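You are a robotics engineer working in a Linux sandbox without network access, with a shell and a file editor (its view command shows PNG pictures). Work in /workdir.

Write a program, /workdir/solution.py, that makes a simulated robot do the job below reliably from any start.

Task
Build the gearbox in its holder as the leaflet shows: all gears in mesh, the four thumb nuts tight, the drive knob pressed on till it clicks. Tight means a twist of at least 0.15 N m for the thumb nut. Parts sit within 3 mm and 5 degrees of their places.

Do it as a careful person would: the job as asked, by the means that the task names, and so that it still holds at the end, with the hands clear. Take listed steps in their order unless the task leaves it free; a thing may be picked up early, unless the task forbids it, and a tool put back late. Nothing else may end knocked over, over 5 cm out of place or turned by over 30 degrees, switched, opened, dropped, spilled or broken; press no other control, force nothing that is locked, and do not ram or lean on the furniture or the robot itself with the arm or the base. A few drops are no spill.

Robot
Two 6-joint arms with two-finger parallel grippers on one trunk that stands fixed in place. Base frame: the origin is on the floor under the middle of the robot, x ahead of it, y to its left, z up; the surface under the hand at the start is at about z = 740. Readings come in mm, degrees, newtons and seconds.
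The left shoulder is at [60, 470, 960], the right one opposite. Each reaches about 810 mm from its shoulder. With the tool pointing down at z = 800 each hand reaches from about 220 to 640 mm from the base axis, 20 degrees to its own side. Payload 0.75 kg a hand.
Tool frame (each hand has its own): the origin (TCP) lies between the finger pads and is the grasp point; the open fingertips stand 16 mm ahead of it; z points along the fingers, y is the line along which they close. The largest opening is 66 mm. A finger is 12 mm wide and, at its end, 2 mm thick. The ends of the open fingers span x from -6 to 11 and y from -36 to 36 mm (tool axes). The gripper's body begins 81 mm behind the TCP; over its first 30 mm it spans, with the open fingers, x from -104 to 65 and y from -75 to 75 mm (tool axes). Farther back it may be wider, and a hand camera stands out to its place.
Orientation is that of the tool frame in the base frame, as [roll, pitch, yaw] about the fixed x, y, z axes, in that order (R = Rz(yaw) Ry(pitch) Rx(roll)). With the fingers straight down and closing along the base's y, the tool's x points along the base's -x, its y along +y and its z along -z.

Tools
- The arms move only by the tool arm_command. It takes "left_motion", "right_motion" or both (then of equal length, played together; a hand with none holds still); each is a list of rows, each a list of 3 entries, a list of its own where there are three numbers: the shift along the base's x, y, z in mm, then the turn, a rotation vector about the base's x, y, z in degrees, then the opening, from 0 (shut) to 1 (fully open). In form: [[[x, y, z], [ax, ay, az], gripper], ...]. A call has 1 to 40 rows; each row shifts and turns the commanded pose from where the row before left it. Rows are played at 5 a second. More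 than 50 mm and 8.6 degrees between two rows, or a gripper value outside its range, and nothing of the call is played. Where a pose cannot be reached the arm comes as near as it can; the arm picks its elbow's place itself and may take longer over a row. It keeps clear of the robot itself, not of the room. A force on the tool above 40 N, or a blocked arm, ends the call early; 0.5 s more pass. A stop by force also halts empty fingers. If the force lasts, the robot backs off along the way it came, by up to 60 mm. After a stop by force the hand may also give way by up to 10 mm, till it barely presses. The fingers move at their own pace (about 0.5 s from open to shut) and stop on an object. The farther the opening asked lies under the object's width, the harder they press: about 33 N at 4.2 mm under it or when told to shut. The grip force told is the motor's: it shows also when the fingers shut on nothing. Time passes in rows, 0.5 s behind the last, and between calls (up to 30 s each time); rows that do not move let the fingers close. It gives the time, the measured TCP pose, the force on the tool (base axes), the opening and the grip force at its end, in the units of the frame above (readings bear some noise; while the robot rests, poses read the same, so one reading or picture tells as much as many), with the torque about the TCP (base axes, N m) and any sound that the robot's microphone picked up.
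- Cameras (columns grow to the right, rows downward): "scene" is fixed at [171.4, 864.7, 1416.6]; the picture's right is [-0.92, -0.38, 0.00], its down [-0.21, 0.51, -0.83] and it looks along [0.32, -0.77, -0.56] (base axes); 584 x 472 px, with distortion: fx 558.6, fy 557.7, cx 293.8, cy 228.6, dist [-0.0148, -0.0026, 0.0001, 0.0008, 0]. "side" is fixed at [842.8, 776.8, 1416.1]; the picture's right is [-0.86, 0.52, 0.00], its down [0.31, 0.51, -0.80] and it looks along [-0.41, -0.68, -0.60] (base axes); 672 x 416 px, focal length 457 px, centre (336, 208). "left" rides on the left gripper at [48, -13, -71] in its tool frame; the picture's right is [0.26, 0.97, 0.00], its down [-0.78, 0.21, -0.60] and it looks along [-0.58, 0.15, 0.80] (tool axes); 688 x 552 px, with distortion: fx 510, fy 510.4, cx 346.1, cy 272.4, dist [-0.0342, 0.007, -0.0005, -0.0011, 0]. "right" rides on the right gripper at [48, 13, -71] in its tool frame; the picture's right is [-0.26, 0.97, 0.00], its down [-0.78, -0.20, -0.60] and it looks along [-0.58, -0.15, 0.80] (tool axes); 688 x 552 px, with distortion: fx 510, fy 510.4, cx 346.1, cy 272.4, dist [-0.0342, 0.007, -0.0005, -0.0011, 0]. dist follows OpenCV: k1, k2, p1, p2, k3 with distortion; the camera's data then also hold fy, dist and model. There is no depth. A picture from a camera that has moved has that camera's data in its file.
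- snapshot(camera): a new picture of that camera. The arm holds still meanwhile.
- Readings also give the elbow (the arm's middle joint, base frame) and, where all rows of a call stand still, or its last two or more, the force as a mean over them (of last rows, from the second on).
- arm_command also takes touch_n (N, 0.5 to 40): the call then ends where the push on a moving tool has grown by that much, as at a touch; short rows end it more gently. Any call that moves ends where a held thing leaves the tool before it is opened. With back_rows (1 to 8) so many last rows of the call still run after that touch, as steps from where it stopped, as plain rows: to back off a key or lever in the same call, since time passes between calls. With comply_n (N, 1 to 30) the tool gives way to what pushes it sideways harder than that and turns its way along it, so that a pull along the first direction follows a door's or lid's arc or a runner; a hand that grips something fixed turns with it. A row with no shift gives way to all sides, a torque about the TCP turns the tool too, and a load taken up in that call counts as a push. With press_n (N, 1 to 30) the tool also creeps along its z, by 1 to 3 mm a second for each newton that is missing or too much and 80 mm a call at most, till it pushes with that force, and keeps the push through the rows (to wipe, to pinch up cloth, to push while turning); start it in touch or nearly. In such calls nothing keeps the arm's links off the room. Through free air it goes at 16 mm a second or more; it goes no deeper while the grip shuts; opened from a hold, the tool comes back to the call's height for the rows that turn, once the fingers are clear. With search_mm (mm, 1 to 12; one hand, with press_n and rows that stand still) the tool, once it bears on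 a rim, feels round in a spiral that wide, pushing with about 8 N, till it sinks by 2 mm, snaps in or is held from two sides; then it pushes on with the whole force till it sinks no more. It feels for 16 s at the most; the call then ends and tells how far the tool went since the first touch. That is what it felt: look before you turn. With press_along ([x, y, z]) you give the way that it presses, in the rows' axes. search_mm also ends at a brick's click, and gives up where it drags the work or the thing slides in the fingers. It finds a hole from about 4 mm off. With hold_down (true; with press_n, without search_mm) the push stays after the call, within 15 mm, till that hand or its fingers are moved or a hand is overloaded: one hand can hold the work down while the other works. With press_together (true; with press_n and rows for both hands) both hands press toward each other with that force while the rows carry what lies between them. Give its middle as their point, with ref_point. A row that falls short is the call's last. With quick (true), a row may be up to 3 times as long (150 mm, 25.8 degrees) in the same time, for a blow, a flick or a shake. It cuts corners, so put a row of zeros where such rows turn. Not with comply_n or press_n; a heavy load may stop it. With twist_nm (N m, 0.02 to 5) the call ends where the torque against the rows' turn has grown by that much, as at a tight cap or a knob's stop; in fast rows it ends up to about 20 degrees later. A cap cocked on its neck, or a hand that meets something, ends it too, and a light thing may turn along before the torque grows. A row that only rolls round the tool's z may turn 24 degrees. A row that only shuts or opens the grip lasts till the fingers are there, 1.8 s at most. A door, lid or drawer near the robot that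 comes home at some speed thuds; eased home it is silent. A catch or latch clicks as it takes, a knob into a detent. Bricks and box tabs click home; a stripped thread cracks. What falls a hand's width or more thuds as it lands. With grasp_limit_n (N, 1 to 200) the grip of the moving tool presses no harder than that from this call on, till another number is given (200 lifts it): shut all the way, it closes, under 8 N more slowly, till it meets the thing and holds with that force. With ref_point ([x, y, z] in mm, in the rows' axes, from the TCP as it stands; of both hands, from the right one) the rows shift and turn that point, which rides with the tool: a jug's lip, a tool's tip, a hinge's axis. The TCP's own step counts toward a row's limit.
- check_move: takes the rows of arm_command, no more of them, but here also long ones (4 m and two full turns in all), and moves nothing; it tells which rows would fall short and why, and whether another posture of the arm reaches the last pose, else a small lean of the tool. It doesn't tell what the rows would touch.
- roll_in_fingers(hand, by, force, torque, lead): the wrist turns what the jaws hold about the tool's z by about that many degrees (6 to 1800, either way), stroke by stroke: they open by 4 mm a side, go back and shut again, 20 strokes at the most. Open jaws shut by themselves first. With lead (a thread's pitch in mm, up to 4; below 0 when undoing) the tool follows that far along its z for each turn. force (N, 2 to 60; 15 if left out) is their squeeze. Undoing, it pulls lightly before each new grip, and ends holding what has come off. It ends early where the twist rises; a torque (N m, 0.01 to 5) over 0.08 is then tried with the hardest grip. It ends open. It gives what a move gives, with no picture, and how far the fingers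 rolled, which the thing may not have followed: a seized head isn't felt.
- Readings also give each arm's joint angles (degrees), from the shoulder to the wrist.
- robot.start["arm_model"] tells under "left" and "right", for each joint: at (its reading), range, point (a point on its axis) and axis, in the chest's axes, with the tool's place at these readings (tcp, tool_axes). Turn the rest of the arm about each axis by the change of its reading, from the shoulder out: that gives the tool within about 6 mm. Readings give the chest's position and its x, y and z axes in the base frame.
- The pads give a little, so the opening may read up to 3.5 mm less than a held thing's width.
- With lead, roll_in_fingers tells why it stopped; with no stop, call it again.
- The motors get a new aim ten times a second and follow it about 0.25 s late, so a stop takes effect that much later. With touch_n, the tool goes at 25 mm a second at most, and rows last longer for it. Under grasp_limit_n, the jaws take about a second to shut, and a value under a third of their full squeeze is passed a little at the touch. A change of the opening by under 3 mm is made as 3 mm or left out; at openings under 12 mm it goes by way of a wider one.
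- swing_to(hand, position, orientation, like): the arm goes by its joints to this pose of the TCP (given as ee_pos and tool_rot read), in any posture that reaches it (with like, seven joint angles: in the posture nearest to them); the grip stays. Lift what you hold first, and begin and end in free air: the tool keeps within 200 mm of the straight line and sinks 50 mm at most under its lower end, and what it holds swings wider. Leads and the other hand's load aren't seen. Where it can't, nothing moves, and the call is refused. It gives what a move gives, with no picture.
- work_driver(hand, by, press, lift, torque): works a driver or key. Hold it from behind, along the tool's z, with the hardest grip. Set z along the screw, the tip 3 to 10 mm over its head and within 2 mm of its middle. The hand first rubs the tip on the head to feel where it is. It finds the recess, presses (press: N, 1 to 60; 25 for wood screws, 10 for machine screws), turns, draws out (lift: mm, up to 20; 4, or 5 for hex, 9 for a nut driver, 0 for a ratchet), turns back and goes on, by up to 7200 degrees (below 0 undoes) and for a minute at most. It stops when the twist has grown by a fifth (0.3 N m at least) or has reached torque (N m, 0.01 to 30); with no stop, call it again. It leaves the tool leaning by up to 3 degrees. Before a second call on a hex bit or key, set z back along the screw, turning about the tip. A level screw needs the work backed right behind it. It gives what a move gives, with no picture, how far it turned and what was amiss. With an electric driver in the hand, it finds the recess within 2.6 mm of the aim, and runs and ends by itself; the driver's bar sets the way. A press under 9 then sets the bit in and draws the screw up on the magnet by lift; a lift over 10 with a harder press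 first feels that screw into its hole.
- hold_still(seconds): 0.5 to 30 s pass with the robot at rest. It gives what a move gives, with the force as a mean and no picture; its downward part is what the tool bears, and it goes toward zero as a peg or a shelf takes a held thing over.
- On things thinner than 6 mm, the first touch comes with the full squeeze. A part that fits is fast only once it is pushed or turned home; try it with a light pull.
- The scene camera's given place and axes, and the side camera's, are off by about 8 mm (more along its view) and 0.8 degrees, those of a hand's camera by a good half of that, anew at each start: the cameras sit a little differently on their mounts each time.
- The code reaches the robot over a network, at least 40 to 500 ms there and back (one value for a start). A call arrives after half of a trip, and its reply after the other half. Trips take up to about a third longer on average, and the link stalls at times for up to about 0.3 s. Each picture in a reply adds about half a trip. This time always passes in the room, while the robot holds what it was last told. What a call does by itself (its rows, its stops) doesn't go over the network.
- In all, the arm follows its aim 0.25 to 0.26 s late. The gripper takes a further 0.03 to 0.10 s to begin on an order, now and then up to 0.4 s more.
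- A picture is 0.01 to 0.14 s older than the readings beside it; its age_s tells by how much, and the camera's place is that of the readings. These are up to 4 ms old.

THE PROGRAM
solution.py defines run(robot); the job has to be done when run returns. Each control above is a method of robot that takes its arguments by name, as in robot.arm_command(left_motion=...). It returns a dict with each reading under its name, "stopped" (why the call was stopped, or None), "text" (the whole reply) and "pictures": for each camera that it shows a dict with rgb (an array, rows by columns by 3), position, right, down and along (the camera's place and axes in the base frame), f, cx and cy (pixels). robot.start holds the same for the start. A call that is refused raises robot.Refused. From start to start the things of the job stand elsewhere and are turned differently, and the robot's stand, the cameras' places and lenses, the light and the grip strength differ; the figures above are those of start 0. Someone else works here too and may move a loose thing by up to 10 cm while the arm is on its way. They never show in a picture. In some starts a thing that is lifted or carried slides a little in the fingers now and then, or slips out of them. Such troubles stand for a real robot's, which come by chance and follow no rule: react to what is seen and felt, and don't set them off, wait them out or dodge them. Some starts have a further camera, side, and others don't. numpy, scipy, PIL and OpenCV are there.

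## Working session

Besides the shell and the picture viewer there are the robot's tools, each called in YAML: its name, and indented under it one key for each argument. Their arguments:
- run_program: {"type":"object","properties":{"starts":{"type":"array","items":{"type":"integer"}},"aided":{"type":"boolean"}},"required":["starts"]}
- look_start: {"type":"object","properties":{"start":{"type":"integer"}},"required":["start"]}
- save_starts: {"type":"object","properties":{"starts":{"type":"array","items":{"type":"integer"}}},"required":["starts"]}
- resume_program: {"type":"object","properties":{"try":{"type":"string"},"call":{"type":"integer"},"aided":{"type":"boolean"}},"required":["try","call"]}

Start 0 reads:
time: 0.0
left_ee_pos: [349.5, 52.2, 956.4]
left_tool_rot: [179.4, -0.5, 179.8]
left_contact_force: [0.0, 0.6, -0.3]
left_moment: [-0.01, 0.01, -0.02]
left_width: 65.9
left_grip_force: 0.1
left_joint angles: [55.2, 32.7, 0.0, 62.0, 0.1, 86.2, 55.0]
left_elbow: [181.0, 296.1, 1180.0]
right_ee_pos: [459.1, -376.1, 1005.2]
right_tool_rot: [-179.9, -0.6, -179.9]
right_contact_force: [-0.3, 0.2, 0.0]
right_moment: [-0.01, -0.01, 0.0]
right_width: 65.9
right_grip_force: 0.1
right_joint angles: [13.2, 10.8, 0.0, 86.6, 0.0, 83.3, 13.0]
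right_elbow: [171.9, -444.1, 1243.9]
chest position: [-0.1, -0.1, 960.1]
chest axes: [[1.0, 0.0, 0.0], [0.0, 1.0, 0.0], [0.0, 0.0, 1.0]]
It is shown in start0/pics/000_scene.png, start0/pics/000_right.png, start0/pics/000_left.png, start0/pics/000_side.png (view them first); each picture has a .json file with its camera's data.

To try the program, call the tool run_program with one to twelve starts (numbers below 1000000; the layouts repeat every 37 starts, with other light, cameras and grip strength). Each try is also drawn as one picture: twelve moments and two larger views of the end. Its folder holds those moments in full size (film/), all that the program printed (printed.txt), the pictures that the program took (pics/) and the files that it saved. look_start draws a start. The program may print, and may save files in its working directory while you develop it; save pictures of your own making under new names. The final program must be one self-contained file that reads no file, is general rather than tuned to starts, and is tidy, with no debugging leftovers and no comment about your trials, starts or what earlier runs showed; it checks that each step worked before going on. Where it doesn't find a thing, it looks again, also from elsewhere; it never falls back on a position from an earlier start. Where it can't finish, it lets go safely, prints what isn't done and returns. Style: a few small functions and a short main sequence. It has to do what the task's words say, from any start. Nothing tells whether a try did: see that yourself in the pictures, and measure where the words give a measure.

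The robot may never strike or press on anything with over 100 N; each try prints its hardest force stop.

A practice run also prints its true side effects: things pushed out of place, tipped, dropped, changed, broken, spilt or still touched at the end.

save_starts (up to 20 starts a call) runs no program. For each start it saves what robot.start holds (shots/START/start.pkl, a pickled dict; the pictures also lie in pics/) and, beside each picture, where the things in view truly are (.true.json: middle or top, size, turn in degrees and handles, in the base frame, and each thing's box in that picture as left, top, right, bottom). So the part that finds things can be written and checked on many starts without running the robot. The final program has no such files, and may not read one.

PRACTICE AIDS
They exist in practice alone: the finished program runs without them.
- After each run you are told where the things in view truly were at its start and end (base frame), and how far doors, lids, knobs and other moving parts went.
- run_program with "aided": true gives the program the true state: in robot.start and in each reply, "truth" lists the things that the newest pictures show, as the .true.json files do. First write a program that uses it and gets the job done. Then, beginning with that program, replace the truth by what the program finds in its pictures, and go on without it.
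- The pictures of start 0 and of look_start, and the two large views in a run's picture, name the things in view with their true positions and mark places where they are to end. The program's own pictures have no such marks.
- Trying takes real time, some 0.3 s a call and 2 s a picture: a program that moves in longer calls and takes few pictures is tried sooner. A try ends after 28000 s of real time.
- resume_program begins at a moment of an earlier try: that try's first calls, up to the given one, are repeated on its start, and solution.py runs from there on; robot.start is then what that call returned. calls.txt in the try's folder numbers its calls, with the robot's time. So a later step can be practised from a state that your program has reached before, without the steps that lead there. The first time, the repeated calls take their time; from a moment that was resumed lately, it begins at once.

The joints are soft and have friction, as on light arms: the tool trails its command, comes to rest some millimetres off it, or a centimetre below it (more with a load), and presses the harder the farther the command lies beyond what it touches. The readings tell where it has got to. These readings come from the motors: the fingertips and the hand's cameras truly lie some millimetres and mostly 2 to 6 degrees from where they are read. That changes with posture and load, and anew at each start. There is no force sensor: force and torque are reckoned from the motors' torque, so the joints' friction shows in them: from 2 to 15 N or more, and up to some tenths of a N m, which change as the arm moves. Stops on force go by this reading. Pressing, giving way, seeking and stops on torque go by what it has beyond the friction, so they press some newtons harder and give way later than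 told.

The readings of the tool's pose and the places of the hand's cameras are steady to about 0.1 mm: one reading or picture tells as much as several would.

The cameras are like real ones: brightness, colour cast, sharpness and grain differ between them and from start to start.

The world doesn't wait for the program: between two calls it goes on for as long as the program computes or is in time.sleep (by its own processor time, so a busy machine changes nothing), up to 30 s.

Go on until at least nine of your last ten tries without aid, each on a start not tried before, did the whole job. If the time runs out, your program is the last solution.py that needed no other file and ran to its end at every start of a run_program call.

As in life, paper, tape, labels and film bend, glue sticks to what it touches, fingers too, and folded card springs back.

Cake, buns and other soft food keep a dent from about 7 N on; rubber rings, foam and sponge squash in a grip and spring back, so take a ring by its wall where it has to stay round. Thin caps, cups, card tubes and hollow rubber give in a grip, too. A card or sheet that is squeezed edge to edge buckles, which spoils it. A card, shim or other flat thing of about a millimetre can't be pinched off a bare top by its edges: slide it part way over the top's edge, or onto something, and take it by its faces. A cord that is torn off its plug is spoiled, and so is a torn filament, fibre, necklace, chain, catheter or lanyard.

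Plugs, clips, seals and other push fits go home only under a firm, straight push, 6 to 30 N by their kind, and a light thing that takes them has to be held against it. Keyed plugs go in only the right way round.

```bash
cd /workdir; ls -laR . | head -60; cat start0/pics/*.json; nproc; free -g; python3 -c "import cv2, scipy, numpy; print(cv2.__version__, scipy.__version__, numpy.__version__)"; pip list 2>/dev/null
```

```text
.:
total 16
drwxr-xr-x  4 agent agent 4096 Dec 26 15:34 .
drwxr-xr-x 22 root  root  4096 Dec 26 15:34 ..
drwxr-xr-x  2 agent agent 4096 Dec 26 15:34 pics
drwxr-xr-x  3 agent agent 4096 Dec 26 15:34 start0

./pics:
total 8
drwxr-xr-x 2 agent agent 4096 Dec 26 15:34 .
drwxr-xr-x 4 agent agent 4096 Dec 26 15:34 ..

./start0:
total 12
drwxr-xr-x 3 agent agent 4096 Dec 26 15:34 .
drwxr-xr-x 4 agent agent 4096 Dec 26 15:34 ..
drwxr-xr-x 2 agent agent 4096 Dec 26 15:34 pics

./start0/pics:
total 1768
drwxr-xr-x 2 agent agent   4096 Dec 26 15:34 .
drwxr-xr-x 3 agent agent   4096 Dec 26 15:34 ..
-rw-r--r-- 1 agent agent    271 Jan  1  1970 000_left.json
-rw-r--r-- 1 agent agent 492813 Jan  1  1970 000_left.png
-rw-r--r-- 1 agent agent    276 Jan  1  1970 000_right.json
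-rw-r--r-- 1 agent agent 463824 Jan  1  1970 000_right.png
-rw-r--r-- 1 agent agent    274 Jan  1  1970 000_scene.json
-rw-r--r-- 1 agent agent 420971 Jan  1  1970 000_scene.png
-rw-r--r-- 1 agent agent    195 Jan  1  1970 000_side.json
-rw-r--r-- 1 agent agent 401221 Jan  1  1970 000_side.png
{"position": [302.0, 37.6, 1027.7], "right": [-0.2523, 0.9676, 0.0127], "down": [0.7819, 0.1961, 0.5916], "along": [0.57, 0.1592, -0.806], "f": 510.0, "cx": 346.1, "cy": 272.4, "fy": 510.4, "dist": [-0.0342, 0.007, -0.0005, -0.0011, 0], "model": "radial", "age_s": 0.113}{"position": [411.8, -362.9, 1076.3], "right": [0.2535, 0.9673, -0.0047], "down": [0.7823, -0.2022, 0.5892], "along": [0.569, -0.153, -0.8079], "f": 510.0, "cx": 346.1, "cy": 272.4, "fy": 510.4, "dist": [-0.0342, 0.007, -0.0005, -0.0011, 0], "model": "radial", "age_s": 0.113}{"position": [171.4, 864.7, 1416.6], "right": [-0.9242, -0.3819, 0.0], "down": [-0.212, 0.513, -0.8318], "along": [0.3176, -0.7687, -0.5551], "f": 558.6, "cx": 293.8, "cy": 228.6, "fy": 557.7, "dist": [-0.0148, -0.0026, 0.0001, 0.0008, 0], "model": "radial", "age_s": 0.108}{"position": [842.8, 776.8, 1416.1], "right": [-0.8555, 0.5178, 0.0], "down": [0.3113, 0.5144, -0.7991], "along": [-0.4138, -0.6836, -0.6012], "f": 457.2, "cx": 336.0, "cy": 208.0, "age_s": 0.09}2
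               total        used        free      shared  buff/cache   available
Mem:               3           0           3           0           0           3
Swap:              0           0           0
4.12.0 1.16.1 2.3.5
```

View /workdir/start0/pics/000_scene.png

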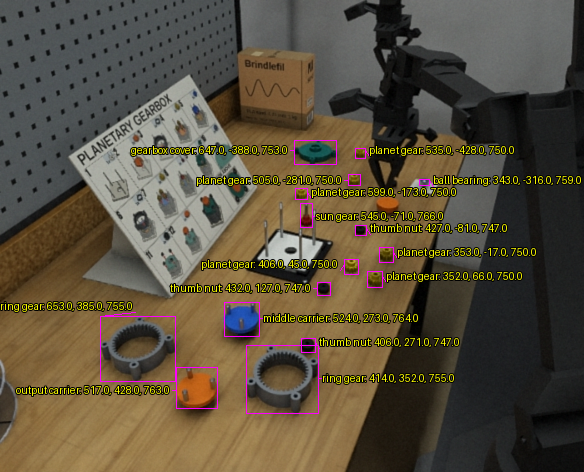

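View /workdir/start0/pics/000_right.png

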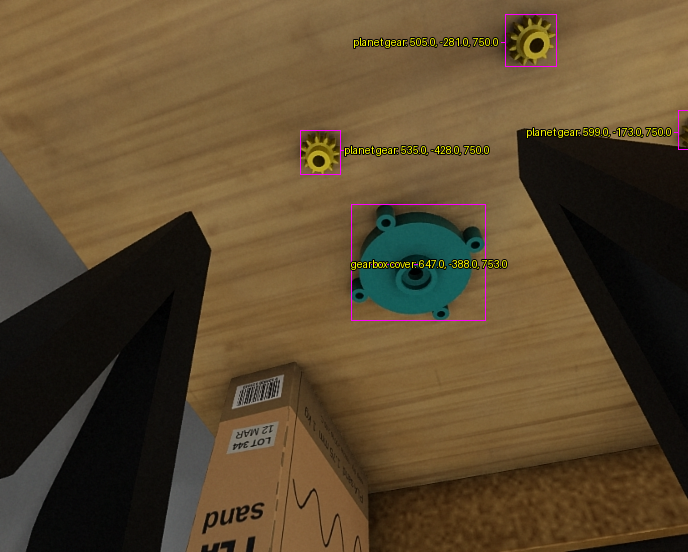

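View /workdir/start0/pics/000_left.png

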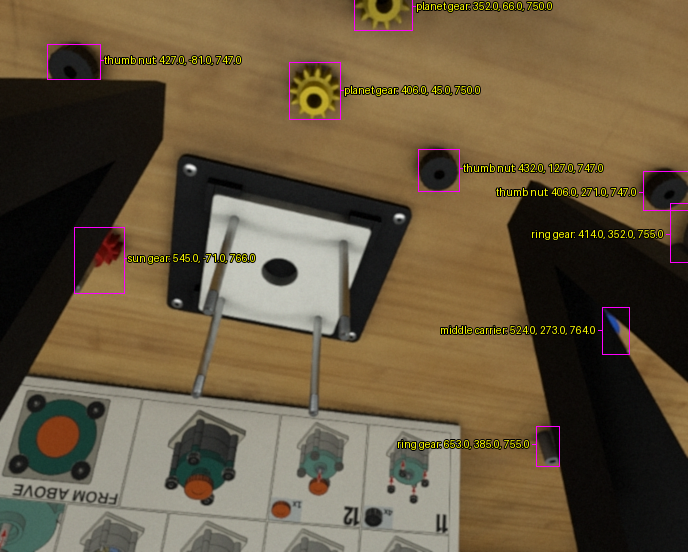

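View /workdir/start0/pics/000_side.png

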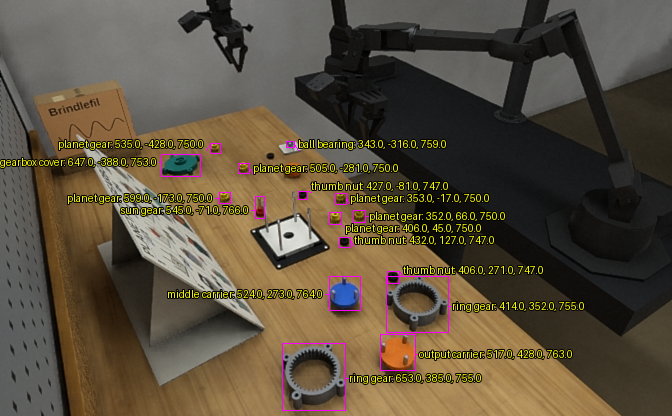

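save_starts:
  starts: [0,1,2,3,4,5,6,7,8,9,10,11,12,13,14,15,16,17,18,19]

```text
shots/0: start.pkl, pics/000_scene.true.json, pics/000_right.true.json, pics/000_left.true.json, pics/000_side.true.json
shots/1: start.pkl, pics/000_scene.true.json, pics/000_right.true.json, pics/000_left.true.json, pics/000_side.true.json
shots/2: start.pkl, pics/000_scene.true.json, pics/000_right.true.json, pics/000_left.true.json, pics/000_side.true.json
shots/3: start.pkl, pics/000_scene.true.json, pics/000_right.true.json, pics/000_left.true.json, pics/000_side.true.json
shots/4: start.pkl, pics/000_scene.true.json, pics/000_right.true.json, pics/000_left.true.json, pics/000_side.true.json
shots/5: start.pkl, pics/000_scene.true.json, pics/000_right.true.json, pics/000_left.true.json, pics/000_side.true.json
shots/6: start.pkl, pics/000_scene.true.json, pics/000_right.true.json, pics/000_left.true.json, pics/000_side.true.json
shots/7: start.pkl, pics/000_scene.true.json, pics/000_right.true.json, pics/000_left.true.json, pics/000_side.true.json
shots/8: start.pkl, pics/000_scene.true.json, pics/000_right.true.json, pics/000_left.true.json, pics/000_side.true.json
shots/9: start.pkl, pics/000_scene.true.json, pics/000_right.true.json, pics/000_left.true.json, pics/000_side.true.json
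shots/10: start.pkl, pics/000_scene.true.json, pics/000_right.true.json, pics/000_left.true.json, pics/000_side.true.json
shots/11: start.pkl, pics/000_scene.true.json, pics/000_right.true.json, pics/000_left.true.json, pics/000_side.true.json
shots/12: start.pkl, pics/000_scene.true.json, pics/000_right.true.json, pics/000_left.true.json, pics/000_side.true.json
shots/13: start.pkl, pics/000_scene.true.json, pics/000_right.true.json, pics/000_left.true.json, pics/000_side.true.json
shots/14: start.pkl, pics/000_scene.true.json, pics/000_right.true.json, pics/000_left.true.json, pics/000_side.true.json
shots/15: start.pkl, pics/000_scene.true.json, pics/000_right.true.json, pics/000_left.true.json, pics/000_side.true.json
shots/16: start.pkl, pics/000_scene.true.json, pics/000_right.true.json, pics/000_left.true.json, pics/000_side.true.json
shots/17: start.pkl, pics/000_scene.true.json, pics/000_right.true.json, pics/000_left.true.json, pics/000_side.true.json
shots/18: start.pkl, pics/000_scene.true.json, pics/000_right.true.json, pics/000_left.true.json, pics/000_side.true.json
shots/19: start.pkl, pics/000_scene.true.json, pics/000_right.true.json, pics/000_left.true.json, pics/000_side.true.json
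```

```bash
cd /workdir; ls; ls -R shots/0; cat shots/0/pics/000_scene.true.json 2>/dev/null || find shots/0 -name '*.true.json'
```

```text
pics
shots
start0
shots/0:
pics
start.pkl

shots/0/pics:
000_left.json
000_left.png
000_left.true.json
000_right.json
000_right.png
000_right.true.json
000_scene.json
000_scene.png
000_scene.true.json
000_side.json
000_side.png
000_side.true.json
{"time_s": 0.0, "things": [{"name": "output carrier", "centre": [517.0, 428.0, 763.0], "size": [58.0, 58.0, 46.0], "yaw": 114.0, "tilt": 0, "foot_top_z": [740.0, 786.0], "box": [176, 367, 217, 408]}, {"name": "middle carrier", "centre": [524.0, 273.0, 764.0], "size": [58.0, 58.0, 49.0], "yaw": 29.0, "tilt": 0, "foot_top_z": [740.0, 789.0], "box": [224, 302, 259, 336]}, {"name": "sun gear", "centre": [545.0, -71.0, 766.0], "size": [27.0, 27.0, 52.0], "yaw": -147.0, "tilt": 0, "foot_top_z": [740.0, 792.0], "box": [300, 203, 312, 227]}, {"name": "ring gear", "centre": [414.0, 352.0, 755.0], "size": [88.0, 87.0, 30.0], "yaw": -90.0, "tilt": 0, "foot_top_z": [740.0, 770.0], "box": [246, 345, 318, 413]}, {"name": "planet gear", "centre": [535.0, -428.0, 750.0], "size": [27.0, 27.0, 21.0], "yaw": -25.0, "tilt": 0, "foot_top_z": [740.0, 761.0], "box": [355, 148, 365, 158]}, {"name": "planet gear", "centre": [599.0, -173.0, 750.0], "size": [27.0, 27.0, 21.0], "yaw": -41.0, "tilt": 0, "foot_top_z": [740.0, 761.0], "box": [295, 188, 307, 199]}, {"name": "planet gear", "centre": [352.0, 66.0, 750.0], "size": [27.0, 27.0, 21.0], "yaw": 163.0, "tilt": 0, "foot_top_z": [740.0, 761.0], "box": [367, 271, 382, 287]}, {"name": "ring gear", "centre": [653.0, 385.0, 755.0], "size": [88.0, 87.0, 30.0], "yaw": 166.0, "tilt": 0, "foot_top_z": [740.0, 770.0], "box": [100, 316, 175, 381]}, {"name": "planet gear",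 "centre": [505.0, -281.0, 750.0], "size": [27.0, 27.0, 21.0], "yaw": 76.0, "tilt": 0, "foot_top_z": [740.0, 761.0], "box": [348, 174, 360, 185]}, {"name": "planet gear", "centre": [406.0, 45.0, 750.0], "size": [27.0, 27.0, 21.0], "yaw": -159.0, "tilt": 0, "foot_top_z": [740.0, 761.0], "box": [344, 259, 358, 274]}, {"name": "planet gear", "centre": [353.0, -17.0, 750.0], "size": [27.0, 27.0, 21.0], "yaw": 97.0, "tilt": 0, "foot_top_z": [740.0, 761.0], "box": [379, 247, 393, 262]}, {"name": "gearbox cover", "centre": [647.0, -388.0, 753.0], "size": [88.0, 88.0, 26.0], "yaw": -33.0, "tilt": 0, "foot_top_z": [740.0, 766.0], "box": [294, 140, 336, 164]}, {"name": "ball bearing", "centre": [343.0, -316.0, 759.0], "size": [22.0, 22.0, 7.0], "yaw": -95.0, "tilt": 0, "foot_top_z": [756.0, 763.0], "box": [419, 179, 429, 185]}, {"name": "thumb nut", "centre": [432.0, 127.0, 747.0], "size": [22.0, 22.0, 14.0], "yaw": -91.0, "tilt": 0, "foot_top_z": [740.0, 754.0], "box": [317, 282, 330, 295]}, {"name": "thumb nut", "centre": [406.0, 271.0, 747.0], "size": [22.0, 22.0, 14.0], "yaw": 74.0, "tilt": 0, "foot_top_z": [740.0, 754.0], "box": [301, 338, 315, 352]}, {"name": "thumb nut", "centre": [427.0, -81.0, 747.0], "size": [22.0, 22.0, 14.0], "yaw": -84.0, "tilt": 0, "foot_top_z": [740.0, 754.0], "box": [355, 225, 366, 235]}]}
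```

```bash
cd /workdir; cat > show.py <<'E'
import pickle,sys,json,glob,numpy as np
s=pickle.load(open('shots/0/start.pkl','rb'))
for k,v in s.items():
    if k=='pictures':
        for c,p in v.items(): print(c,{a:(b if a!='rgb' else b.shape) for a,b in p.items()})
    else: print(k,repr(v)[:3000])
E
python3 show.py
python3 - <<'E'
import json,glob
seen={}
for f in sorted(glob.glob('/workdir/shots/*/pics/*.true.json')):
    for t in json.load(open(f))['things']:
        k=t['name']
        if k not in seen: seen[k]=t; print(f[9:],t)
E
```

```text
stopped None
text 'time: 0.0\nleft_ee_pos: [349.5, 52.2, 956.4]\nleft_tool_rot: [179.4, -0.5, 179.8]\nleft_contact_force: [0.0, 0.6, -0.3]\nleft_moment: [-0.01, 0.01, -0.02]\nleft_width: 65.9\nleft_grip_force: 0.1\nleft_joint angles: [55.2, 32.7, 0.0, 62.0, 0.1, 86.2, 55.0]\nleft_elbow: [181.0, 296.1, 1180.0]\nright_ee_pos: [459.1, -376.1, 1005.2]\nright_tool_rot: [-179.9, -0.6, -179.9]\nright_contact_force: [-0.3, 0.2, 0.0]\nright_moment: [-0.01, -0.01, 0.0]\nright_width: 65.9\nright_grip_force: 0.1\nright_joint angles: [13.2, 10.8, 0.0, 86.6, 0.0, 83.3, 13.0]\nright_elbow: [171.9, -444.1, 1243.9]\nchest position: [-0.1, -0.1, 960.1]\nchest axes: [[1.0, 0.0, 0.0], [0.0, 1.0, 0.0], [0.0, 0.0, 1.0]]'
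time 0.0
left_ee_pos [349.5, 52.2, 956.4]
left_tool_rot [179.4, -0.5, 179.8]
left_contact_force [0.0, 0.6, -0.3]
left_moment [-0.01, 0.01, -0.02]
left_width 65.9
left_grip_force 0.1
left_joint angles [55.2, 32.7, 0.0, 62.0, 0.1, 86.2, 55.0]
left_elbow [181.0, 296.1, 1180.0]
right_ee_pos [459.1, -376.1, 1005.2]
right_tool_rot [-179.9, -0.6, -179.9]
right_contact_force [-0.3, 0.2, 0.0]
right_moment [-0.01, -0.01, 0.0]
right_width 65.9
right_grip_force 0.1
right_joint angles [13.2, 10.8, 0.0, 86.6, 0.0, 83.3, 13.0]
right_elbow [171.9, -444.1, 1243.9]
chest position [-0.1, -0.1, 960.1]
chest axes [[1.0, 0.0, 0.0], [0.0, 1.0, 0.0], [0.0, 0.0, 1.0]]
scene {'position': array([ 171.4,  864.7, 1416.6]), 'right': array([-0.9242, -0.3819,  0.    ]), 'down': array([-0.212 ,  0.513 , -0.8318]), 'along': array([ 0.3176, -0.7687, -0.5551]), 'f': 558.6, 'cx': 293.8, 'cy': 228.6, 'fy': 557.7, 'dist': array([-0.0148, -0.0026,  0.0001,  0.0008,  0.    ]), 'model': 'radial', 'age_s': 0.108, 'rgb': (472, 584, 3)}
right {'position': array([ 411.8, -362.9, 1076.3]), 'right': array([ 0.2535,  0.9673, -0.0047]), 'down': array([ 0.7823, -0.2022,  0.5892]), 'along': array([ 0.569 , -0.153 , -0.8079]), 'f': 510.0, 'cx': 346.1, 'cy': 272.4, 'fy': 510.4, 'dist': array([-0.0342,  0.007 , -0.0005, -0.0011,  0.    ]), 'model': 'radial', 'age_s': 0.113, 'rgb': (552, 688, 3)}
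left {'position': array([ 302. ,   37.6, 1027.7]), 'right': array([-0.2523,  0.9676,  0.0127]), 'down': array([0.7819, 0.1961, 0.5916]), 'along': array([ 0.57  ,  0.1592, -0.806 ]), 'f': 510.0, 'cx': 346.1, 'cy': 272.4, 'fy': 510.4, 'dist': array([-0.0342,  0.007 , -0.0005, -0.0011,  0.    ]), 'model': 'radial', 'age_s': 0.113, 'rgb': (552, 688, 3)}
side {'position': array([ 842.8,  776.8, 1416.1]), 'right': array([-0.8555,  0.5178,  0.    ]), 'down': array([ 0.3113,  0.5144, -0.7991]), 'along': array([-0.4138, -0.6836, -0.6012]), 'f': 457.2, 'cx': 336.0, 'cy': 208.0, 'age_s': 0.09, 'rgb': (416, 672, 3)}
arm_model {'left': {'at': [55.23, 32.66, 0.0, 61.96, 0.15, 86.2, 54.96], 'range': [[-175.0, 175.0], [-104.0, 70.0], [0.0, 0.0], [2.0, 178.0], [-175.0, 175.0], [-105.0, 126.0], [-175.0, 175.0]], 'point': [[60.0, 470.0, -48.0], [60.0, 470.0, 0.0], [60.0, 470.0, 0.0], [180.9, 295.8, 220.4], [294.6, 132.1, 204.3], [351.5, 50.2, 196.3], [350.4, 51.3, 91.5]], 'axis': [[0.0, 0.0, -1.0], [0.8214, 0.5703, 0.0], [0.0, 0.0, 0.0], [0.8214, 0.5703, 0.0], [-0.5685, 0.8187, 0.0805], [0.8213, 0.5705, -0.0026], [0.0103, -0.0103, 0.9999]], 'slides': [False, False, False, False, False, False, False], 'tcp': [349.5, 52.3, -3.5], 'tool_axes': [[-0.9999, 0.0037, 0.0096], [0.0038, 0.9999, 0.0103], [-0.0095, 0.0103, -0.9999]]}, 'right': {'at': [13.24, 10.77, 0.0, 86.63, 0.01, 83.25, 13.05], 'range': [[-175.0, 175.0], [-104.0, 70.0], [0.0, 0.0], [2.0, 178.0], [-175.0, 175.0], [-105.0, 126.0], [-175.0, 175.0]], 'point': [[60.0, -470.0, -48.1], [60.0, -470.0, 0.0], [60.0, -470.0, 0.0], [171.5, -443.8, 283.6], [364.6, -398.4, 257.8], [461.1, -375.7, 244.9], [460.0, -375.9, 140.2]], 'axis': [[0.0, 0.0, 1.0], [-0.229, 0.9734, 0.0], [0.0, 0.0, 0.0], [-0.229, 0.9734, 0.0], [0.9653, 0.227, -0.1288], [-0.2289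, 0.9734, 0.0002], [-0.0112, -0.0024, -0.9999]], 'slides': [False, False, False, False, False, False, False], 'tcp': [459.0, -376.1, 45.2], 'tool_axes': [[-0.9999, -0.0024, 0.0104], [-0.0024, 1.0, -0.0024], [-0.0104, -0.0024, -0.9999]]}}
shots/0/pics/000_left.true.json {'name': 'output carrier', 'centre': [517.0, 428.0, 763.0], 'size': [58.0, 58.0, 46.0], 'yaw': 114.0, 'tilt': 0, 'foot_top_z': [740.0, 786.0]}
shots/0/pics/000_left.true.json {'name': 'middle carrier', 'centre': [524.0, 273.0, 764.0], 'size': [58.0, 58.0, 49.0], 'yaw': 29.0, 'tilt': 0, 'foot_top_z': [740.0, 789.0], 'box': [602, 307, 629, 354]}
shots/0/pics/000_left.true.json {'name': 'sun gear', 'centre': [545.0, -71.0, 766.0], 'size': [27.0, 27.0, 52.0], 'yaw': -147.0, 'tilt': 0, 'foot_top_z': [740.0, 792.0], 'box': [74, 227, 124, 293]}
shots/0/pics/000_left.true.json {'name': 'ring gear', 'centre': [414.0, 352.0, 755.0], 'size': [88.0, 87.0, 30.0], 'yaw': -90.0, 'tilt': 0, 'foot_top_z': [740.0, 770.0], 'box': [670, 203, 702, 262]}
shots/0/pics/000_left.true.json {'name': 'planet gear', 'centre': [535.0, -428.0, 750.0], 'size': [27.0, 27.0, 21.0], 'yaw': -25.0, 'tilt': 0, 'foot_top_z': [740.0, 761.0]}
shots/0/pics/000_left.true.json {'name': 'gearbox cover', 'centre': [647.0, -388.0, 753.0], 'size': [88.0, 88.0, 26.0], 'yaw': -33.0, 'tilt': 0, 'foot_top_z': [740.0, 766.0]}
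shots/0/pics/000_left.true.json {'name': 'ball bearing', 'centre': [343.0, -316.0, 759.0], 'size': [22.0, 22.0, 7.0], 'yaw': -95.0, 'tilt': 0, 'foot_top_z': [756.0, 763.0]}
shots/0/pics/000_left.true.json {'name': 'thumb nut', 'centre': [432.0, 127.0, 747.0], 'size': [22.0, 22.0, 14.0], 'yaw': -91.0, 'tilt': 0, 'foot_top_z': [740.0, 754.0], 'box': [418, 149, 459, 191]}
```

```bash
cd /workdir; python3 - <<'E'
from PIL import Image
import os
W=Image.new('RGB',(584*3,472*2))
for i in range(6):
    im=Image.open(f'shots/{i+1}/pics/000_scene.png'); print(im.size, os.listdir(f'shots/{i+1}/pics').__len__())
    W.paste(im.resize((584,472)),((i%3)*584,(i//3)*472))
W.save('pics/m1.png')
E
```

```text
(584, 472) 12
(584, 472) 12
(584, 472) 12
(584, 472) 12
(584, 472) 12
(584, 472) 12
```

View /workdir/pics/m1.png

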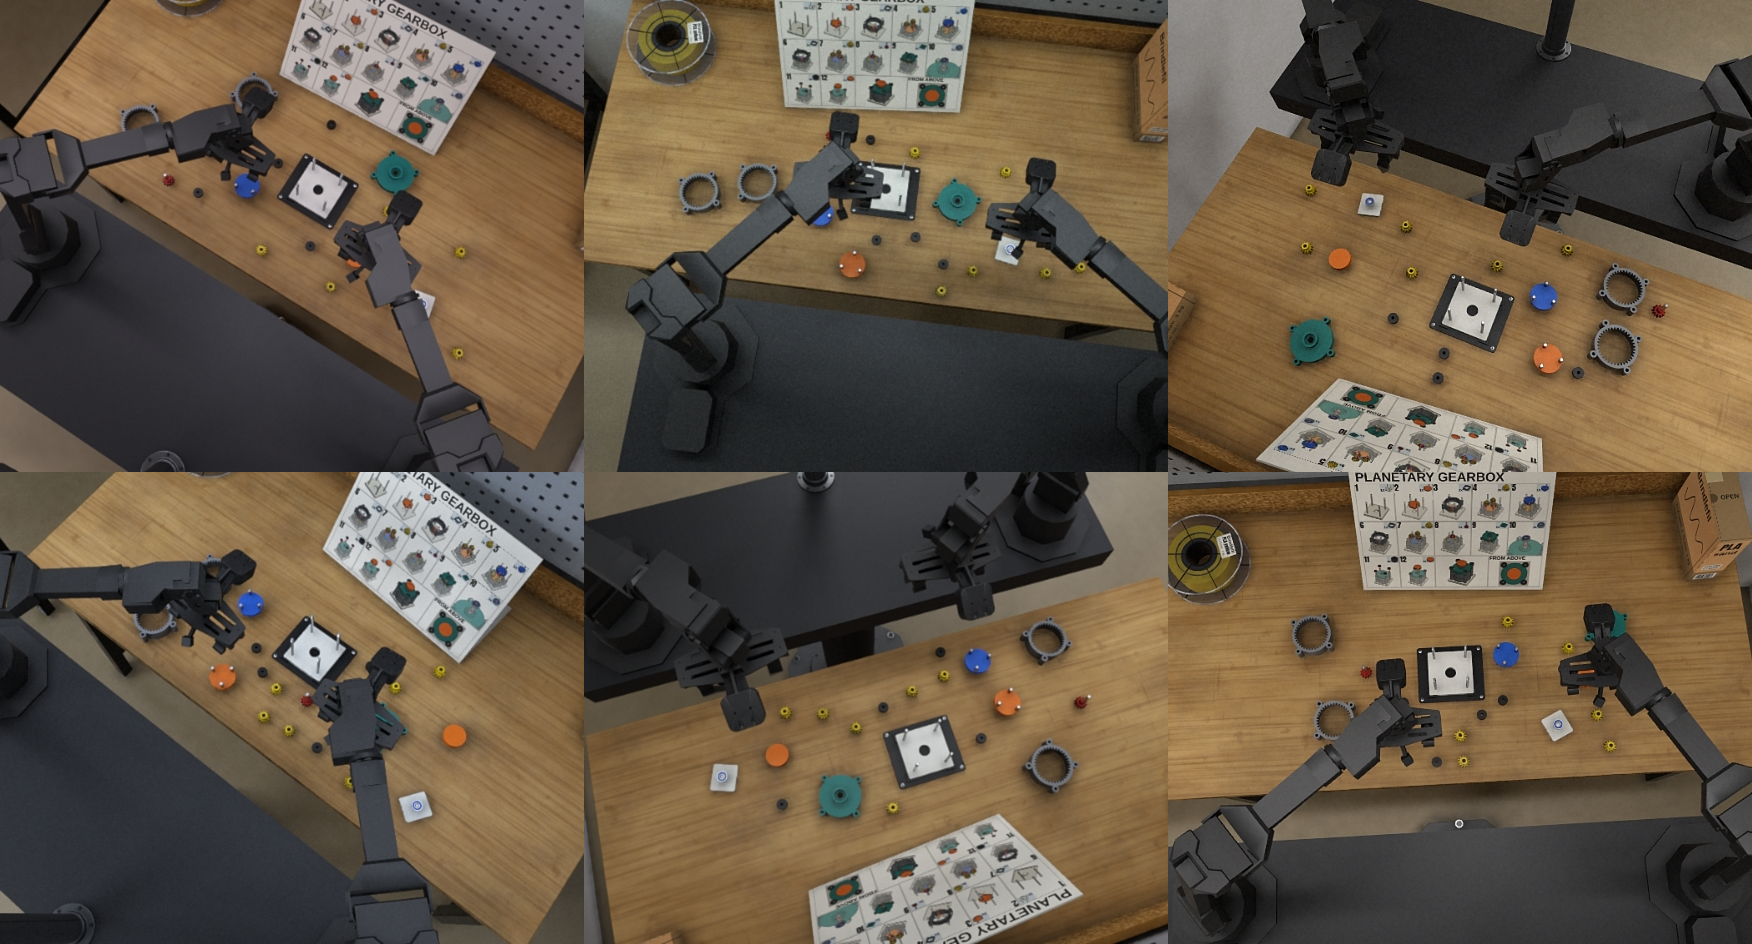

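save_starts:
  starts: [20,21,22,23,24,25,26,27,28,29,30,31,32,33,34,35,36]

```text
shots/20: start.pkl, pics/000_scene.true.json, pics/000_right.true.json, pics/000_left.true.json, pics/000_side.true.json
shots/21: start.pkl, pics/000_scene.true.json, pics/000_right.true.json, pics/000_left.true.json, pics/000_side.true.json
shots/22: start.pkl, pics/000_scene.true.json, pics/000_right.true.json, pics/000_left.true.json, pics/000_side.true.json
shots/23: start.pkl, pics/000_scene.true.json, pics/000_right.true.json, pics/000_left.true.json, pics/000_side.true.json
shots/24: start.pkl, pics/000_scene.true.json, pics/000_right.true.json, pics/000_left.true.json, pics/000_side.true.json
shots/25: start.pkl, pics/000_scene.true.json, pics/000_right.true.json, pics/000_left.true.json, pics/000_side.true.json
shots/26: start.pkl, pics/000_scene.true.json, pics/000_right.true.json, pics/000_left.true.json, pics/000_side.true.json
shots/27: start.pkl, pics/000_scene.true.json, pics/000_right.true.json, pics/000_left.true.json, pics/000_side.true.json
shots/28: start.pkl, pics/000_scene.true.json, pics/000_right.true.json, pics/000_left.true.json, pics/000_side.true.json
shots/29: start.pkl, pics/000_scene.true.json, pics/000_right.true.json, pics/000_left.true.json, pics/000_side.true.json
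shots/30: start.pkl, pics/000_scene.true.json, pics/000_right.true.json, pics/000_left.true.json, pics/000_side.true.json
shots/31: start.pkl, pics/000_scene.true.json, pics/000_right.true.json, pics/000_left.true.json, pics/000_side.true.json
shots/32: start.pkl, pics/000_scene.true.json, pics/000_right.true.json, pics/000_left.true.json, pics/000_side.true.json
shots/33: start.pkl, pics/000_scene.true.json, pics/000_right.true.json, pics/000_left.true.json, pics/000_side.true.json
shots/34: start.pkl, pics/000_scene.true.json, pics/000_right.true.json, pics/000_left.true.json, pics/000_side.true.json
shots/35: start.pkl, pics/000_scene.true.json, pics/000_right.true.json, pics/000_left.true.json, pics/000_side.true.json
shots/36: start.pkl, pics/000_scene.true.json, pics/000_right.true.json, pics/000_left.true.json, pics/000_side.true.json
```

look_start:
  start: 6

```text
time: 0.0
left_ee_pos: [340.8, 96.2, 1015.9]
left_tool_rot: [179.3, -0.5, -180.0]
left_contact_force: [-0.2, 0.5, 0.1]
left_moment: [-0.02, 0.0, 0.03]
left_width: 66.1
left_grip_force: 0.0
left_joint angles: [53.1, 22.7, 0.0, 67.0, 0.0, 91.2, 53.0]
left_elbow: [162.9, 334.2, 1214.0]
right_ee_pos: [424.5, -260.7, 996.5]
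right_tool_rot: [-179.7, -0.5, -179.9]
right_contact_force: [0.2, 0.1, -0.4]
right_moment: [-0.02, 0.04, 0.04]
right_width: 66.1
right_grip_force: 0.0
right_joint angles: [29.9, 13.0, 0.0, 85.2, 0.0, 82.4, 29.7]
right_elbow: [169.1, -406.9, 1238.8]
chest position: [-0.1, 0.0, 960.0]
chest axes: [[1.0, 0.0, 0.0], [0.0, 1.0, 0.0], [0.0, 0.0, 1.0]]
pictures: runs/003_start6/pics/000_scene.png, runs/003_start6/pics/000_right.png, runs/003_start6/pics/000_left.png, runs/003_start6/pics/000_side.png
```

View /workdir/runs/003_start6/pics/000_scene.png

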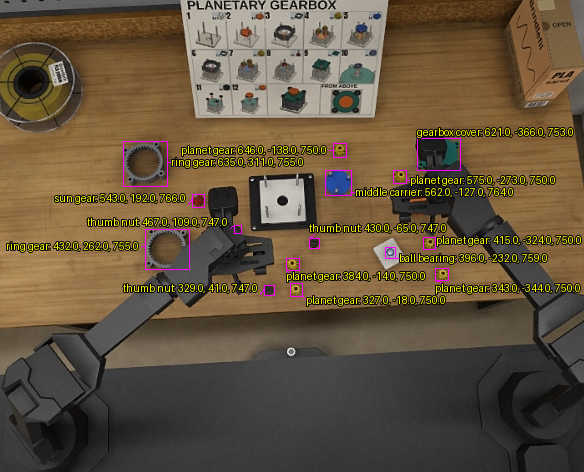

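```bash
cd /workdir; python3 - <<'E'
import json,glob,pickle,numpy as np,collections
P=collections.defaultdict(list)
for i in range(37):
    s=pickle.load(open(f'shots/{i}/start.pkl','rb'))
    T={}
    for f in glob.glob(f'shots/{i}/pics/*.true.json'):
        for t in json.load(open(f))['things']:
            T[(t['name'],tuple(t['centre']))]=t
    for (n,c),t in T.items(): P[n].append(list(c)+t['size']+t['foot_top_z'])
    print(i,len(T),list(s['pictures']),np.round(s['pictures']['scene']['position']),np.round(s['pictures']['scene']['f']),s['pictures']['left']['f'],s['pictures']['left']['rgb'].shape[:2], set(t['foot_top_z'][0] for t in T.values()))
for n,v in P.items():
    v=np.array(v); print(n,len(v),v.min(0),v.max(0))
E
```

```text
0 16 ['scene', 'right', 'left', 'side'] [ 171.  865. 1417.] 559.0 510.0 (552, 688) {740.0, 756.0}
1 16 ['scene', 'right', 'left', 'side'] [ 102. -102. 2190.] 641.0 510.0 (552, 688) {740.0, 756.0}
2 16 ['scene', 'right', 'left', 'side'] [  33.  119. 2177.] 641.0 510.0 (552, 688) {740.0, 756.0}
3 16 ['scene', 'right', 'left', 'side'] [ 733.  132. 1762.] 484.0 510.0 (552, 688) {740.0, 756.0}
4 16 ['scene', 'right', 'left', 'side'] [  54. -307. 2076.] 632.0 510.0 (552, 688) {740.0, 756.0}
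5 16 ['scene', 'right', 'left', 'side'] [ 642. -123. 1791.] 498.0 510.0 (552, 688) {740.0, 756.0}
6 16 ['scene', 'right', 'left', 'side'] [ 151.    6. 2163.] 641.0 510.0 (552, 688) {740.0, 756.0}
7 16 ['scene', 'right', 'left', 'side'] [ 335.  234. 1850.] 456.0 510.0 (552, 688) {740.0, 756.0}
8 16 ['scene', 'right', 'left', 'side'] [  12.  292. 2147.] 641.0 510.0 (552, 688) {740.0, 756.0}
9 16 ['scene', 'right', 'left', 'side'] [ 217.  724. 1489.] 487.0 510.0 (552, 688) {740.0, 756.0}
10 16 ['scene', 'right', 'left', 'side'] [ 548. -264. 1793.] 473.0 510.0 (552, 688) {740.0, 756.0}
11 16 ['scene', 'right', 'left', 'side'] [  52.  -70. 1796.] 544.0 510.0 (552, 688) {740.0, 756.0}
12 16 ['scene', 'right', 'left', 'side'] [ 282.   51. 1842.] 481.0 510.0 (552, 688) {740.0, 756.0}
13 16 ['scene', 'right', 'left', 'side'] [ 649.  244. 1770.] 454.0 510.0 (552, 688) {740.0, 756.0}
14 16 ['scene', 'right', 'left', 'side'] [ 262. -685. 1439.] 540.0 510.0 (552, 688) {740.0, 756.0}
15 16 ['scene', 'right', 'left', 'side'] [ 755.   -8. 1817.] 526.0 510.0 (552, 688) {740.0, 756.0}
16 16 ['scene', 'right', 'left', 'side'] [ 714. -101. 1788.] 531.0 510.0 (552, 688) {739.0, 740.0, 756.0}
17 16 ['scene', 'right', 'left', 'side'] [ 458.  -60. 2224.] 641.0 510.0 (552, 688) {740.0, 756.0}
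18 16 ['scene', 'right', 'left', 'side'] [ 556. -240. 1814.] 481.0 510.0 (552, 688) {740.0, 756.0}
19 16 ['scene', 'right', 'left', 'side'] [ 769.  413. 2141.] 602.0 510.0 (552, 688) {740.0, 756.0}
20 16 ['scene', 'right', 'left', 'side'] [  96.  238. 2098.] 641.0 510.0 (552, 688) {740.0, 756.0}
21 16 ['scene', 'right', 'left', 'side'] [ 197.  102. 1802.] 467.0 510.0 (552, 688) {740.0, 756.0}
22 16 ['scene', 'right', 'left', 'side'] [ 693.  280. 1793.] 483.0 510.0 (552, 688) {740.0, 756.0}
23 16 ['scene', 'right', 'left', 'side'] [ 490.  150. 1826.] 478.0 510.0 (552, 688) {740.0, 756.0}
24 16 ['scene', 'right', 'left', 'side'] [ 263.  -56. 1775.] 452.0 510.0 (552, 688) {740.0, 756.0}
25 16 ['scene', 'right', 'left', 'side'] [  98.  169. 2151.] 641.0 510.0 (552, 688) {740.0, 756.0}
26 16 ['scene', 'right', 'left', 'side'] [  30.    4. 2172.] 641.0 510.0 (552, 688) {740.0, 756.0}
27 16 ['scene', 'right', 'left', 'side'] [ 460.  262. 2198.] 590.0 510.0 (552, 688) {740.0, 756.0}
28 16 ['scene', 'right', 'left', 'side'] [ 782.  128. 2127.] 641.0 510.0 (552, 688) {740.0, 756.0}
29 16 ['scene', 'right', 'left', 'side'] [ 175.  361. 1799.] 502.0 510.0 (552, 688) {740.0, 756.0}
30 16 ['scene', 'right', 'left', 'side'] [ 795.  624. 1455.] 559.0 510.0 (552, 688) {740.0, 756.0}
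31 16 ['scene', 'right', 'left', 'side'] [ 276.  278. 1819.] 449.0 510.0 (552, 688) {740.0, 756.0}
32 16 ['scene', 'right', 'left', 'side'] [ 741.  237. 1782.] 561.0 510.0 (552, 688) {740.0, 756.0}
33 16 ['scene', 'right', 'left', 'side'] [ 164.  -49. 1804.] 495.0 510.0 (552, 688) {740.0, 756.0}
34 16 ['scene', 'right', 'left', 'side'] [ 379.  105. 1865.] 423.0 510.0 (552, 688) {740.0, 756.0}
35 16 ['scene', 'right', 'left', 'side'] [ 571.   67. 2192.] 596.0 510.0 (552, 688) {740.0, 756.0}
36 16 ['scene', 'right', 'left', 'side'] [ 843. -168. 2119.] 641.0 510.0 (552, 688) {740.0, 756.0}
output carrier 37 [291.  62. 763.  58.  58.  46. 740. 786.] [567. 438. 763.  58.  58.  46. 740. 787.]
middle carrier 37 [ 323. -127.  764.   58.   58.   49.  740.  789.] [652. 408. 764.  58.  58.  49. 740. 789.]
sun gear 37 [ 298. -153.  766.   27.   27.   52.  740.  792.] [678. 534. 766.  27.  27.  52. 740. 792.]
ring gear 74 [309. 102. 755.  88.  87.  30. 740. 770.] [671. 607. 755.  88.  87.  30. 740. 770.]
planet gear 222 [ 256. -483.  750.   27.   27.   21.  740.  761.] [696. 270. 750.  27.  27.  21. 740. 761.]
gearbox cover 37 [ 350. -388.  753.   88.   88.   26.  740.  766.] [664.  68. 753.  88.  88.  26. 740. 766.]
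ball bearing 37 [ 263. -436.  759.   22.   22.    7.  756.  763.] [502. -11. 759.  22.  22.   7. 756. 763.]
thumb nut 111 [ 198. -270.  747.   22.   22.   14.  739.  754.] [684. 539. 747.  22.  22.  14. 740. 755.]
```

```bash
cd /workdir; cat > lib0.py <<'E'
import numpy as np, pickle
from scipy.spatial.transform import Rotation as Rot
def pose(r,h):
    return np.array(r[h+'_ee_pos'],float), Rot.from_euler('xyz',r[h+'_tool_rot'],degrees=True)
DOWN=Rot.from_euler('xyz',[180,0,180],degrees=True)
def ori(yaw=0,pitch=0):
    return Rot.from_euler('z',yaw,degrees=True)*Rot.from_euler('y',-pitch,degrees=True)*DOWN
class R:
    def __init__(s,robot):
        s.robot=robot; s.last=robot.start; s.g={'left':1,'right':1}; s.log=[]
    def go(s,h,p,Rt,g=None,step=40,**kw):
        if g is not None: s.g[h]=g
        p0,R0=pose(s.last,h)
        d=np.array(p)-p0; rv=(Rt*R0.inv()).as_rotvec(degrees=True)
        n=int(max(1,np.ceil(np.linalg.norm(d)/step),np.ceil(np.linalg.norm(rv)/8)))
        rows=[[list(d/n),list(rv/n),s.g[h]] for i in range(n)]
        s.last=s.robot.arm_command(**{h+'_motion':rows},**kw)
        p1,R1=pose(s.last,h)
        print(h,'go',np.round(p,1),'->',np.round(p1-p,1),np.round((R1*Rt.inv()).as_rotvec(degrees=True),1),s.last['stopped'],s.last[h+'_contact_force'],list(s.last['pictures']),s.last['time'])
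        return s.last
    def snap(s,c):
        r=s.robot.snapshot(camera=c); s.log.append(r); return r
E
cat > exp1.py <<'E'
def run(robot):
    r=R(robot)
    a=r.go('left',[450,60,960],ori(0,20))
    print(a['text']); print(a.keys())
    a=r.snap('left'); print(a['text'])
    r.go('left',[560,60,940],ori(0,20)); r.snap('left')
    r.go('left',[620,110,900],ori(0,25)); r.snap('left')
    r.go('left',[620,20,900],ori(0,25)); r.snap('left')
    r.go('left',[620,-60,900],ori(0,25)); r.snap('left')
    r.go('left',[670,-60,960],ori(0,25)); r.snap('left')
    r.go('left',[670,20,960],ori(0,25)); r.snap('left')
    r.go('left',[670,110,960],ori(0,25)); r.snap('left')
    pickle.dump(r.log,open('log.pkl','wb'))
E
cat lib0.py exp1.py > solution.py
```

```text
(no output)
```

run_program:
  starts: [6]
  aided: true

```text
start 6: the program ran to its end; ended at 11 s after 16 calls; force stops 0; side effects: none; picture: runs/004_start6/film.png
truly, at the start (base frame, mm): output carrier middle [396.0, 133.0, 763.0], turned 60.0 degrees; middle carrier middle [562.0, -127.0, 764.0], turned -45.0 degrees; sun gear middle [543.0, 192.0, 766.0], turned -41.0 degrees; ring gear middle [432.0, 262.0, 755.0], turned 85.0 degrees; planet gear middle [575.0, -273.0, 750.0], turned 47.0 degrees; planet gear middle [384.0, -14.0, 750.0], turned 78.0 degrees; planet gear middle [415.0, -324.0, 750.0], turned 77.0 degrees; ring gear middle [635.0, 311.0, 755.0], turned -171.0 degrees; planet gear middle [646.0, -138.0, 750.0], turned 125.0 degrees; planet gear middle [343.0, -344.0, 750.0], turned 75.0 degrees; planet gear middle [327.0, -18.0, 750.0], turned -99.0 degrees; gearbox cover middle [621.0, -366.0, 753.0], turned -108.0 degrees; ball bearing middle [396.0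, -232.0, 759.0], turned -64.0 degrees; thumb nut middle [430.0, -65.0, 747.0], turned -21.0 degrees; thumb nut middle [467.0, 109.0, 747.0], turned -161.0 degrees; thumb nut middle [329.0, 41.0, 747.0], turned -78.0 degrees
truly, at the end (base frame, mm): output carrier middle [396.0, 133.0, 763.0], turned 60.0 degrees; middle carrier middle [562.0, -127.0, 764.0], turned -45.0 degrees; sun gear middle [543.0, 192.0, 766.0], turned -41.0 degrees; ring gear middle [432.0, 262.0, 755.0], turned 85.0 degrees; planet gear middle [575.0, -273.0, 750.0], turned 47.0 degrees; planet gear middle [384.0, -14.0, 750.0], turned 78.0 degrees; planet gear middle [415.0, -324.0, 750.0], turned 77.0 degrees; ring gear middle [635.0, 311.0, 755.0], turned -171.0 degrees; planet gear middle [646.0, -138.0, 750.0], turned 125.0 degrees; planet gear middle [343.0, -344.0, 750.0], turned 75.0 degrees; planet gear middle [327.0, -18.0, 750.0], turned -99.0 degrees; gearbox cover middle [621.0, -366.0, 753.0], turned -108.0 degrees; ball bearing middle [396.0, -232.0, 759.0], turned -64.0 degrees; thumb nut middle [430.0, -65.0, 747.0], turned -21.0 degrees; thumb nut middle [467.0, 109.0, 747.0], turned -161.0 degrees; thumb nut middle [329.0, 41.0, 747.0], turned -78.0 degrees
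left go [450  60 960] -> [-5.9  1.9  2.8] [-0.1  0.5 -0.5] None [-7.4, 8.5, -1.4] [] 1.5
time: 1.5
left_ee_pos: [444.1, 61.9, 962.8]
left_tool_rot: [-179.9, 19.5, 179.5]
left_contact_force: [-7.4, 8.5, -1.4]
left_moment: [0.12, 0.16, 0.03]
left_width: 66.1
left_grip_force: 0.0
left_joint angles: [52.0, 34.0, 0.0, 60.6, -15.7, 73.5, 54.4]
left_elbow: [194.0, 299.0, 1175.1]
right_ee_pos: [424.6, -260.7, 996.6]
right_tool_rot: [-179.6, -0.5, -179.9]
right_contact_force: [-1.3, -1.0, -0.9]
right_moment: [0.08, -0.04, 0.02]
right_width: 66.1
right_grip_force: 0.0
right_joint angles: [29.9, 13.0, 0.0, 85.2, -0.1, 82.4, 29.7]
right_elbow: [169.1, -406.9, 1238.8]
left joints allow a turn about the tool's z of: [230.0, -120.0]
chest position: [-0.1, 0.0, 960.0]
chest axes: [[1.0, 0.0, 0.0], [0.0, 1.0, 0.0], [0.0, 0.0, 1.0]]
dict_keys(['stopped', 'text', 'time', 'left_ee_pos', 'left_tool_rot', 'left_contact_force', 'left_moment', 'left_width', 'left_grip_force', 'left_joint angles', 'left_elbow', 'right_ee_pos', 'right_tool_rot', 'right_contact_force', 'right_moment', 'right_width', 'right_grip_force', 'right_joint angles', 'right_elbow', "left joints allow a turn about the tool's z of", 'chest position', 'chest axes', 'truth', 'pictures'])
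taken
left go [560  60 940] -> [-20.7  -2.5   3. ] [-0.3 -0.2 -0.2] None [-3.8, 4.1, 1.2] [] 3.3
left go [620 110 900] -> [-2.2  1.6 -1.4] [-0.2  0.1  0.1] None [-2.8, 2.9, 1.0] [] 4.9
left go [620  20 900] -> [-1.5 91.5 -2.7] [-0.2 -0.   0. ] None [-2.4, 1.4, 1.2] [] 6.2
left go [620 -60 900] -> [ -1.4 171.5  -2.7] [-0.2 -0.   0. ] None [-2.0, 2.3, 1.2] [] 7.4
left go [670 -60 960] -> [-51.4 171.5 -62.7] [-0.2 -0.   0. ] None [0.1, 1.7, 0.5] [] 8.6
left go [670  20 960] -> [-51.5  91.4 -62.8] [-0.2 -0.   0. ] None [-1.4, 1.1, 1.5] [] 9.8
left go [670 110 960] -> [-51.8   1.5 -62.8] [-0.2 -0.   0. ] None [-3.1, 2.0, 0.8] [] 11.0
```

```bash
cd /workdir; ls -R runs/004_start6 | head -50; cat runs/004_start6/calls.txt | cut -c1-300
```

```text
runs/004_start6:
calls.txt
film
film.png
log.pkl
pics
printed.txt
solution.py

runs/004_start6/film:
00_0s.png
01_0s.png
02_5s.png
03_5s.png
04_5s.png
05_5s.png
06_11s.png
07_11s.png
08_11s.png
09_11s.png
10_11s.png
11_11s.png

runs/004_start6/pics:
000_left.json
000_left.png
000_right.json
000_right.png
000_scene.json
000_scene.png
000_side.json
000_side.png
002_left.json
002_left.png
004_left.json
004_left.png
006_left.json
006_left.png
009_left.json
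009_left.png
011_left.json
011_left.png
013_left.json
013_left.png
015_left.json
015_left.png
018_left.json
018_left.png
1 1.5 s arm_command
2 1.7 s snapshot
3 3.3 s arm_command
4 3.5 s snapshot
5 4.9 s arm_command
6 5.2 s snapshot
7 6.2 s arm_command
8 6.3 s snapshot
9 7.4 s arm_command
10 7.6 s snapshot
11 8.6 s arm_command
12 8.7 s snapshot
13 9.8 s arm_command
14 10.0 s snapshot
15 11.0 s arm_command
16 11.2 s snapshot
```

```bash
cd /workdir; python3 - <<'E'
from PIL import Image
W=Image.new('RGB',(688*2,552))
for i,n in enumerate(['002','004']):
    W.paste(Image.open(f'runs/004_start6/pics/{n}_left.png').rotate(180),(i*688,0))
W.save('pics/m2.png')
Image.open(f'runs/004_start6/pics/006_left.png').rotate(180).resize((1376,1104),Image.LANCZOS).save('pics/m3.png')
E
```

```text
(no output)
```

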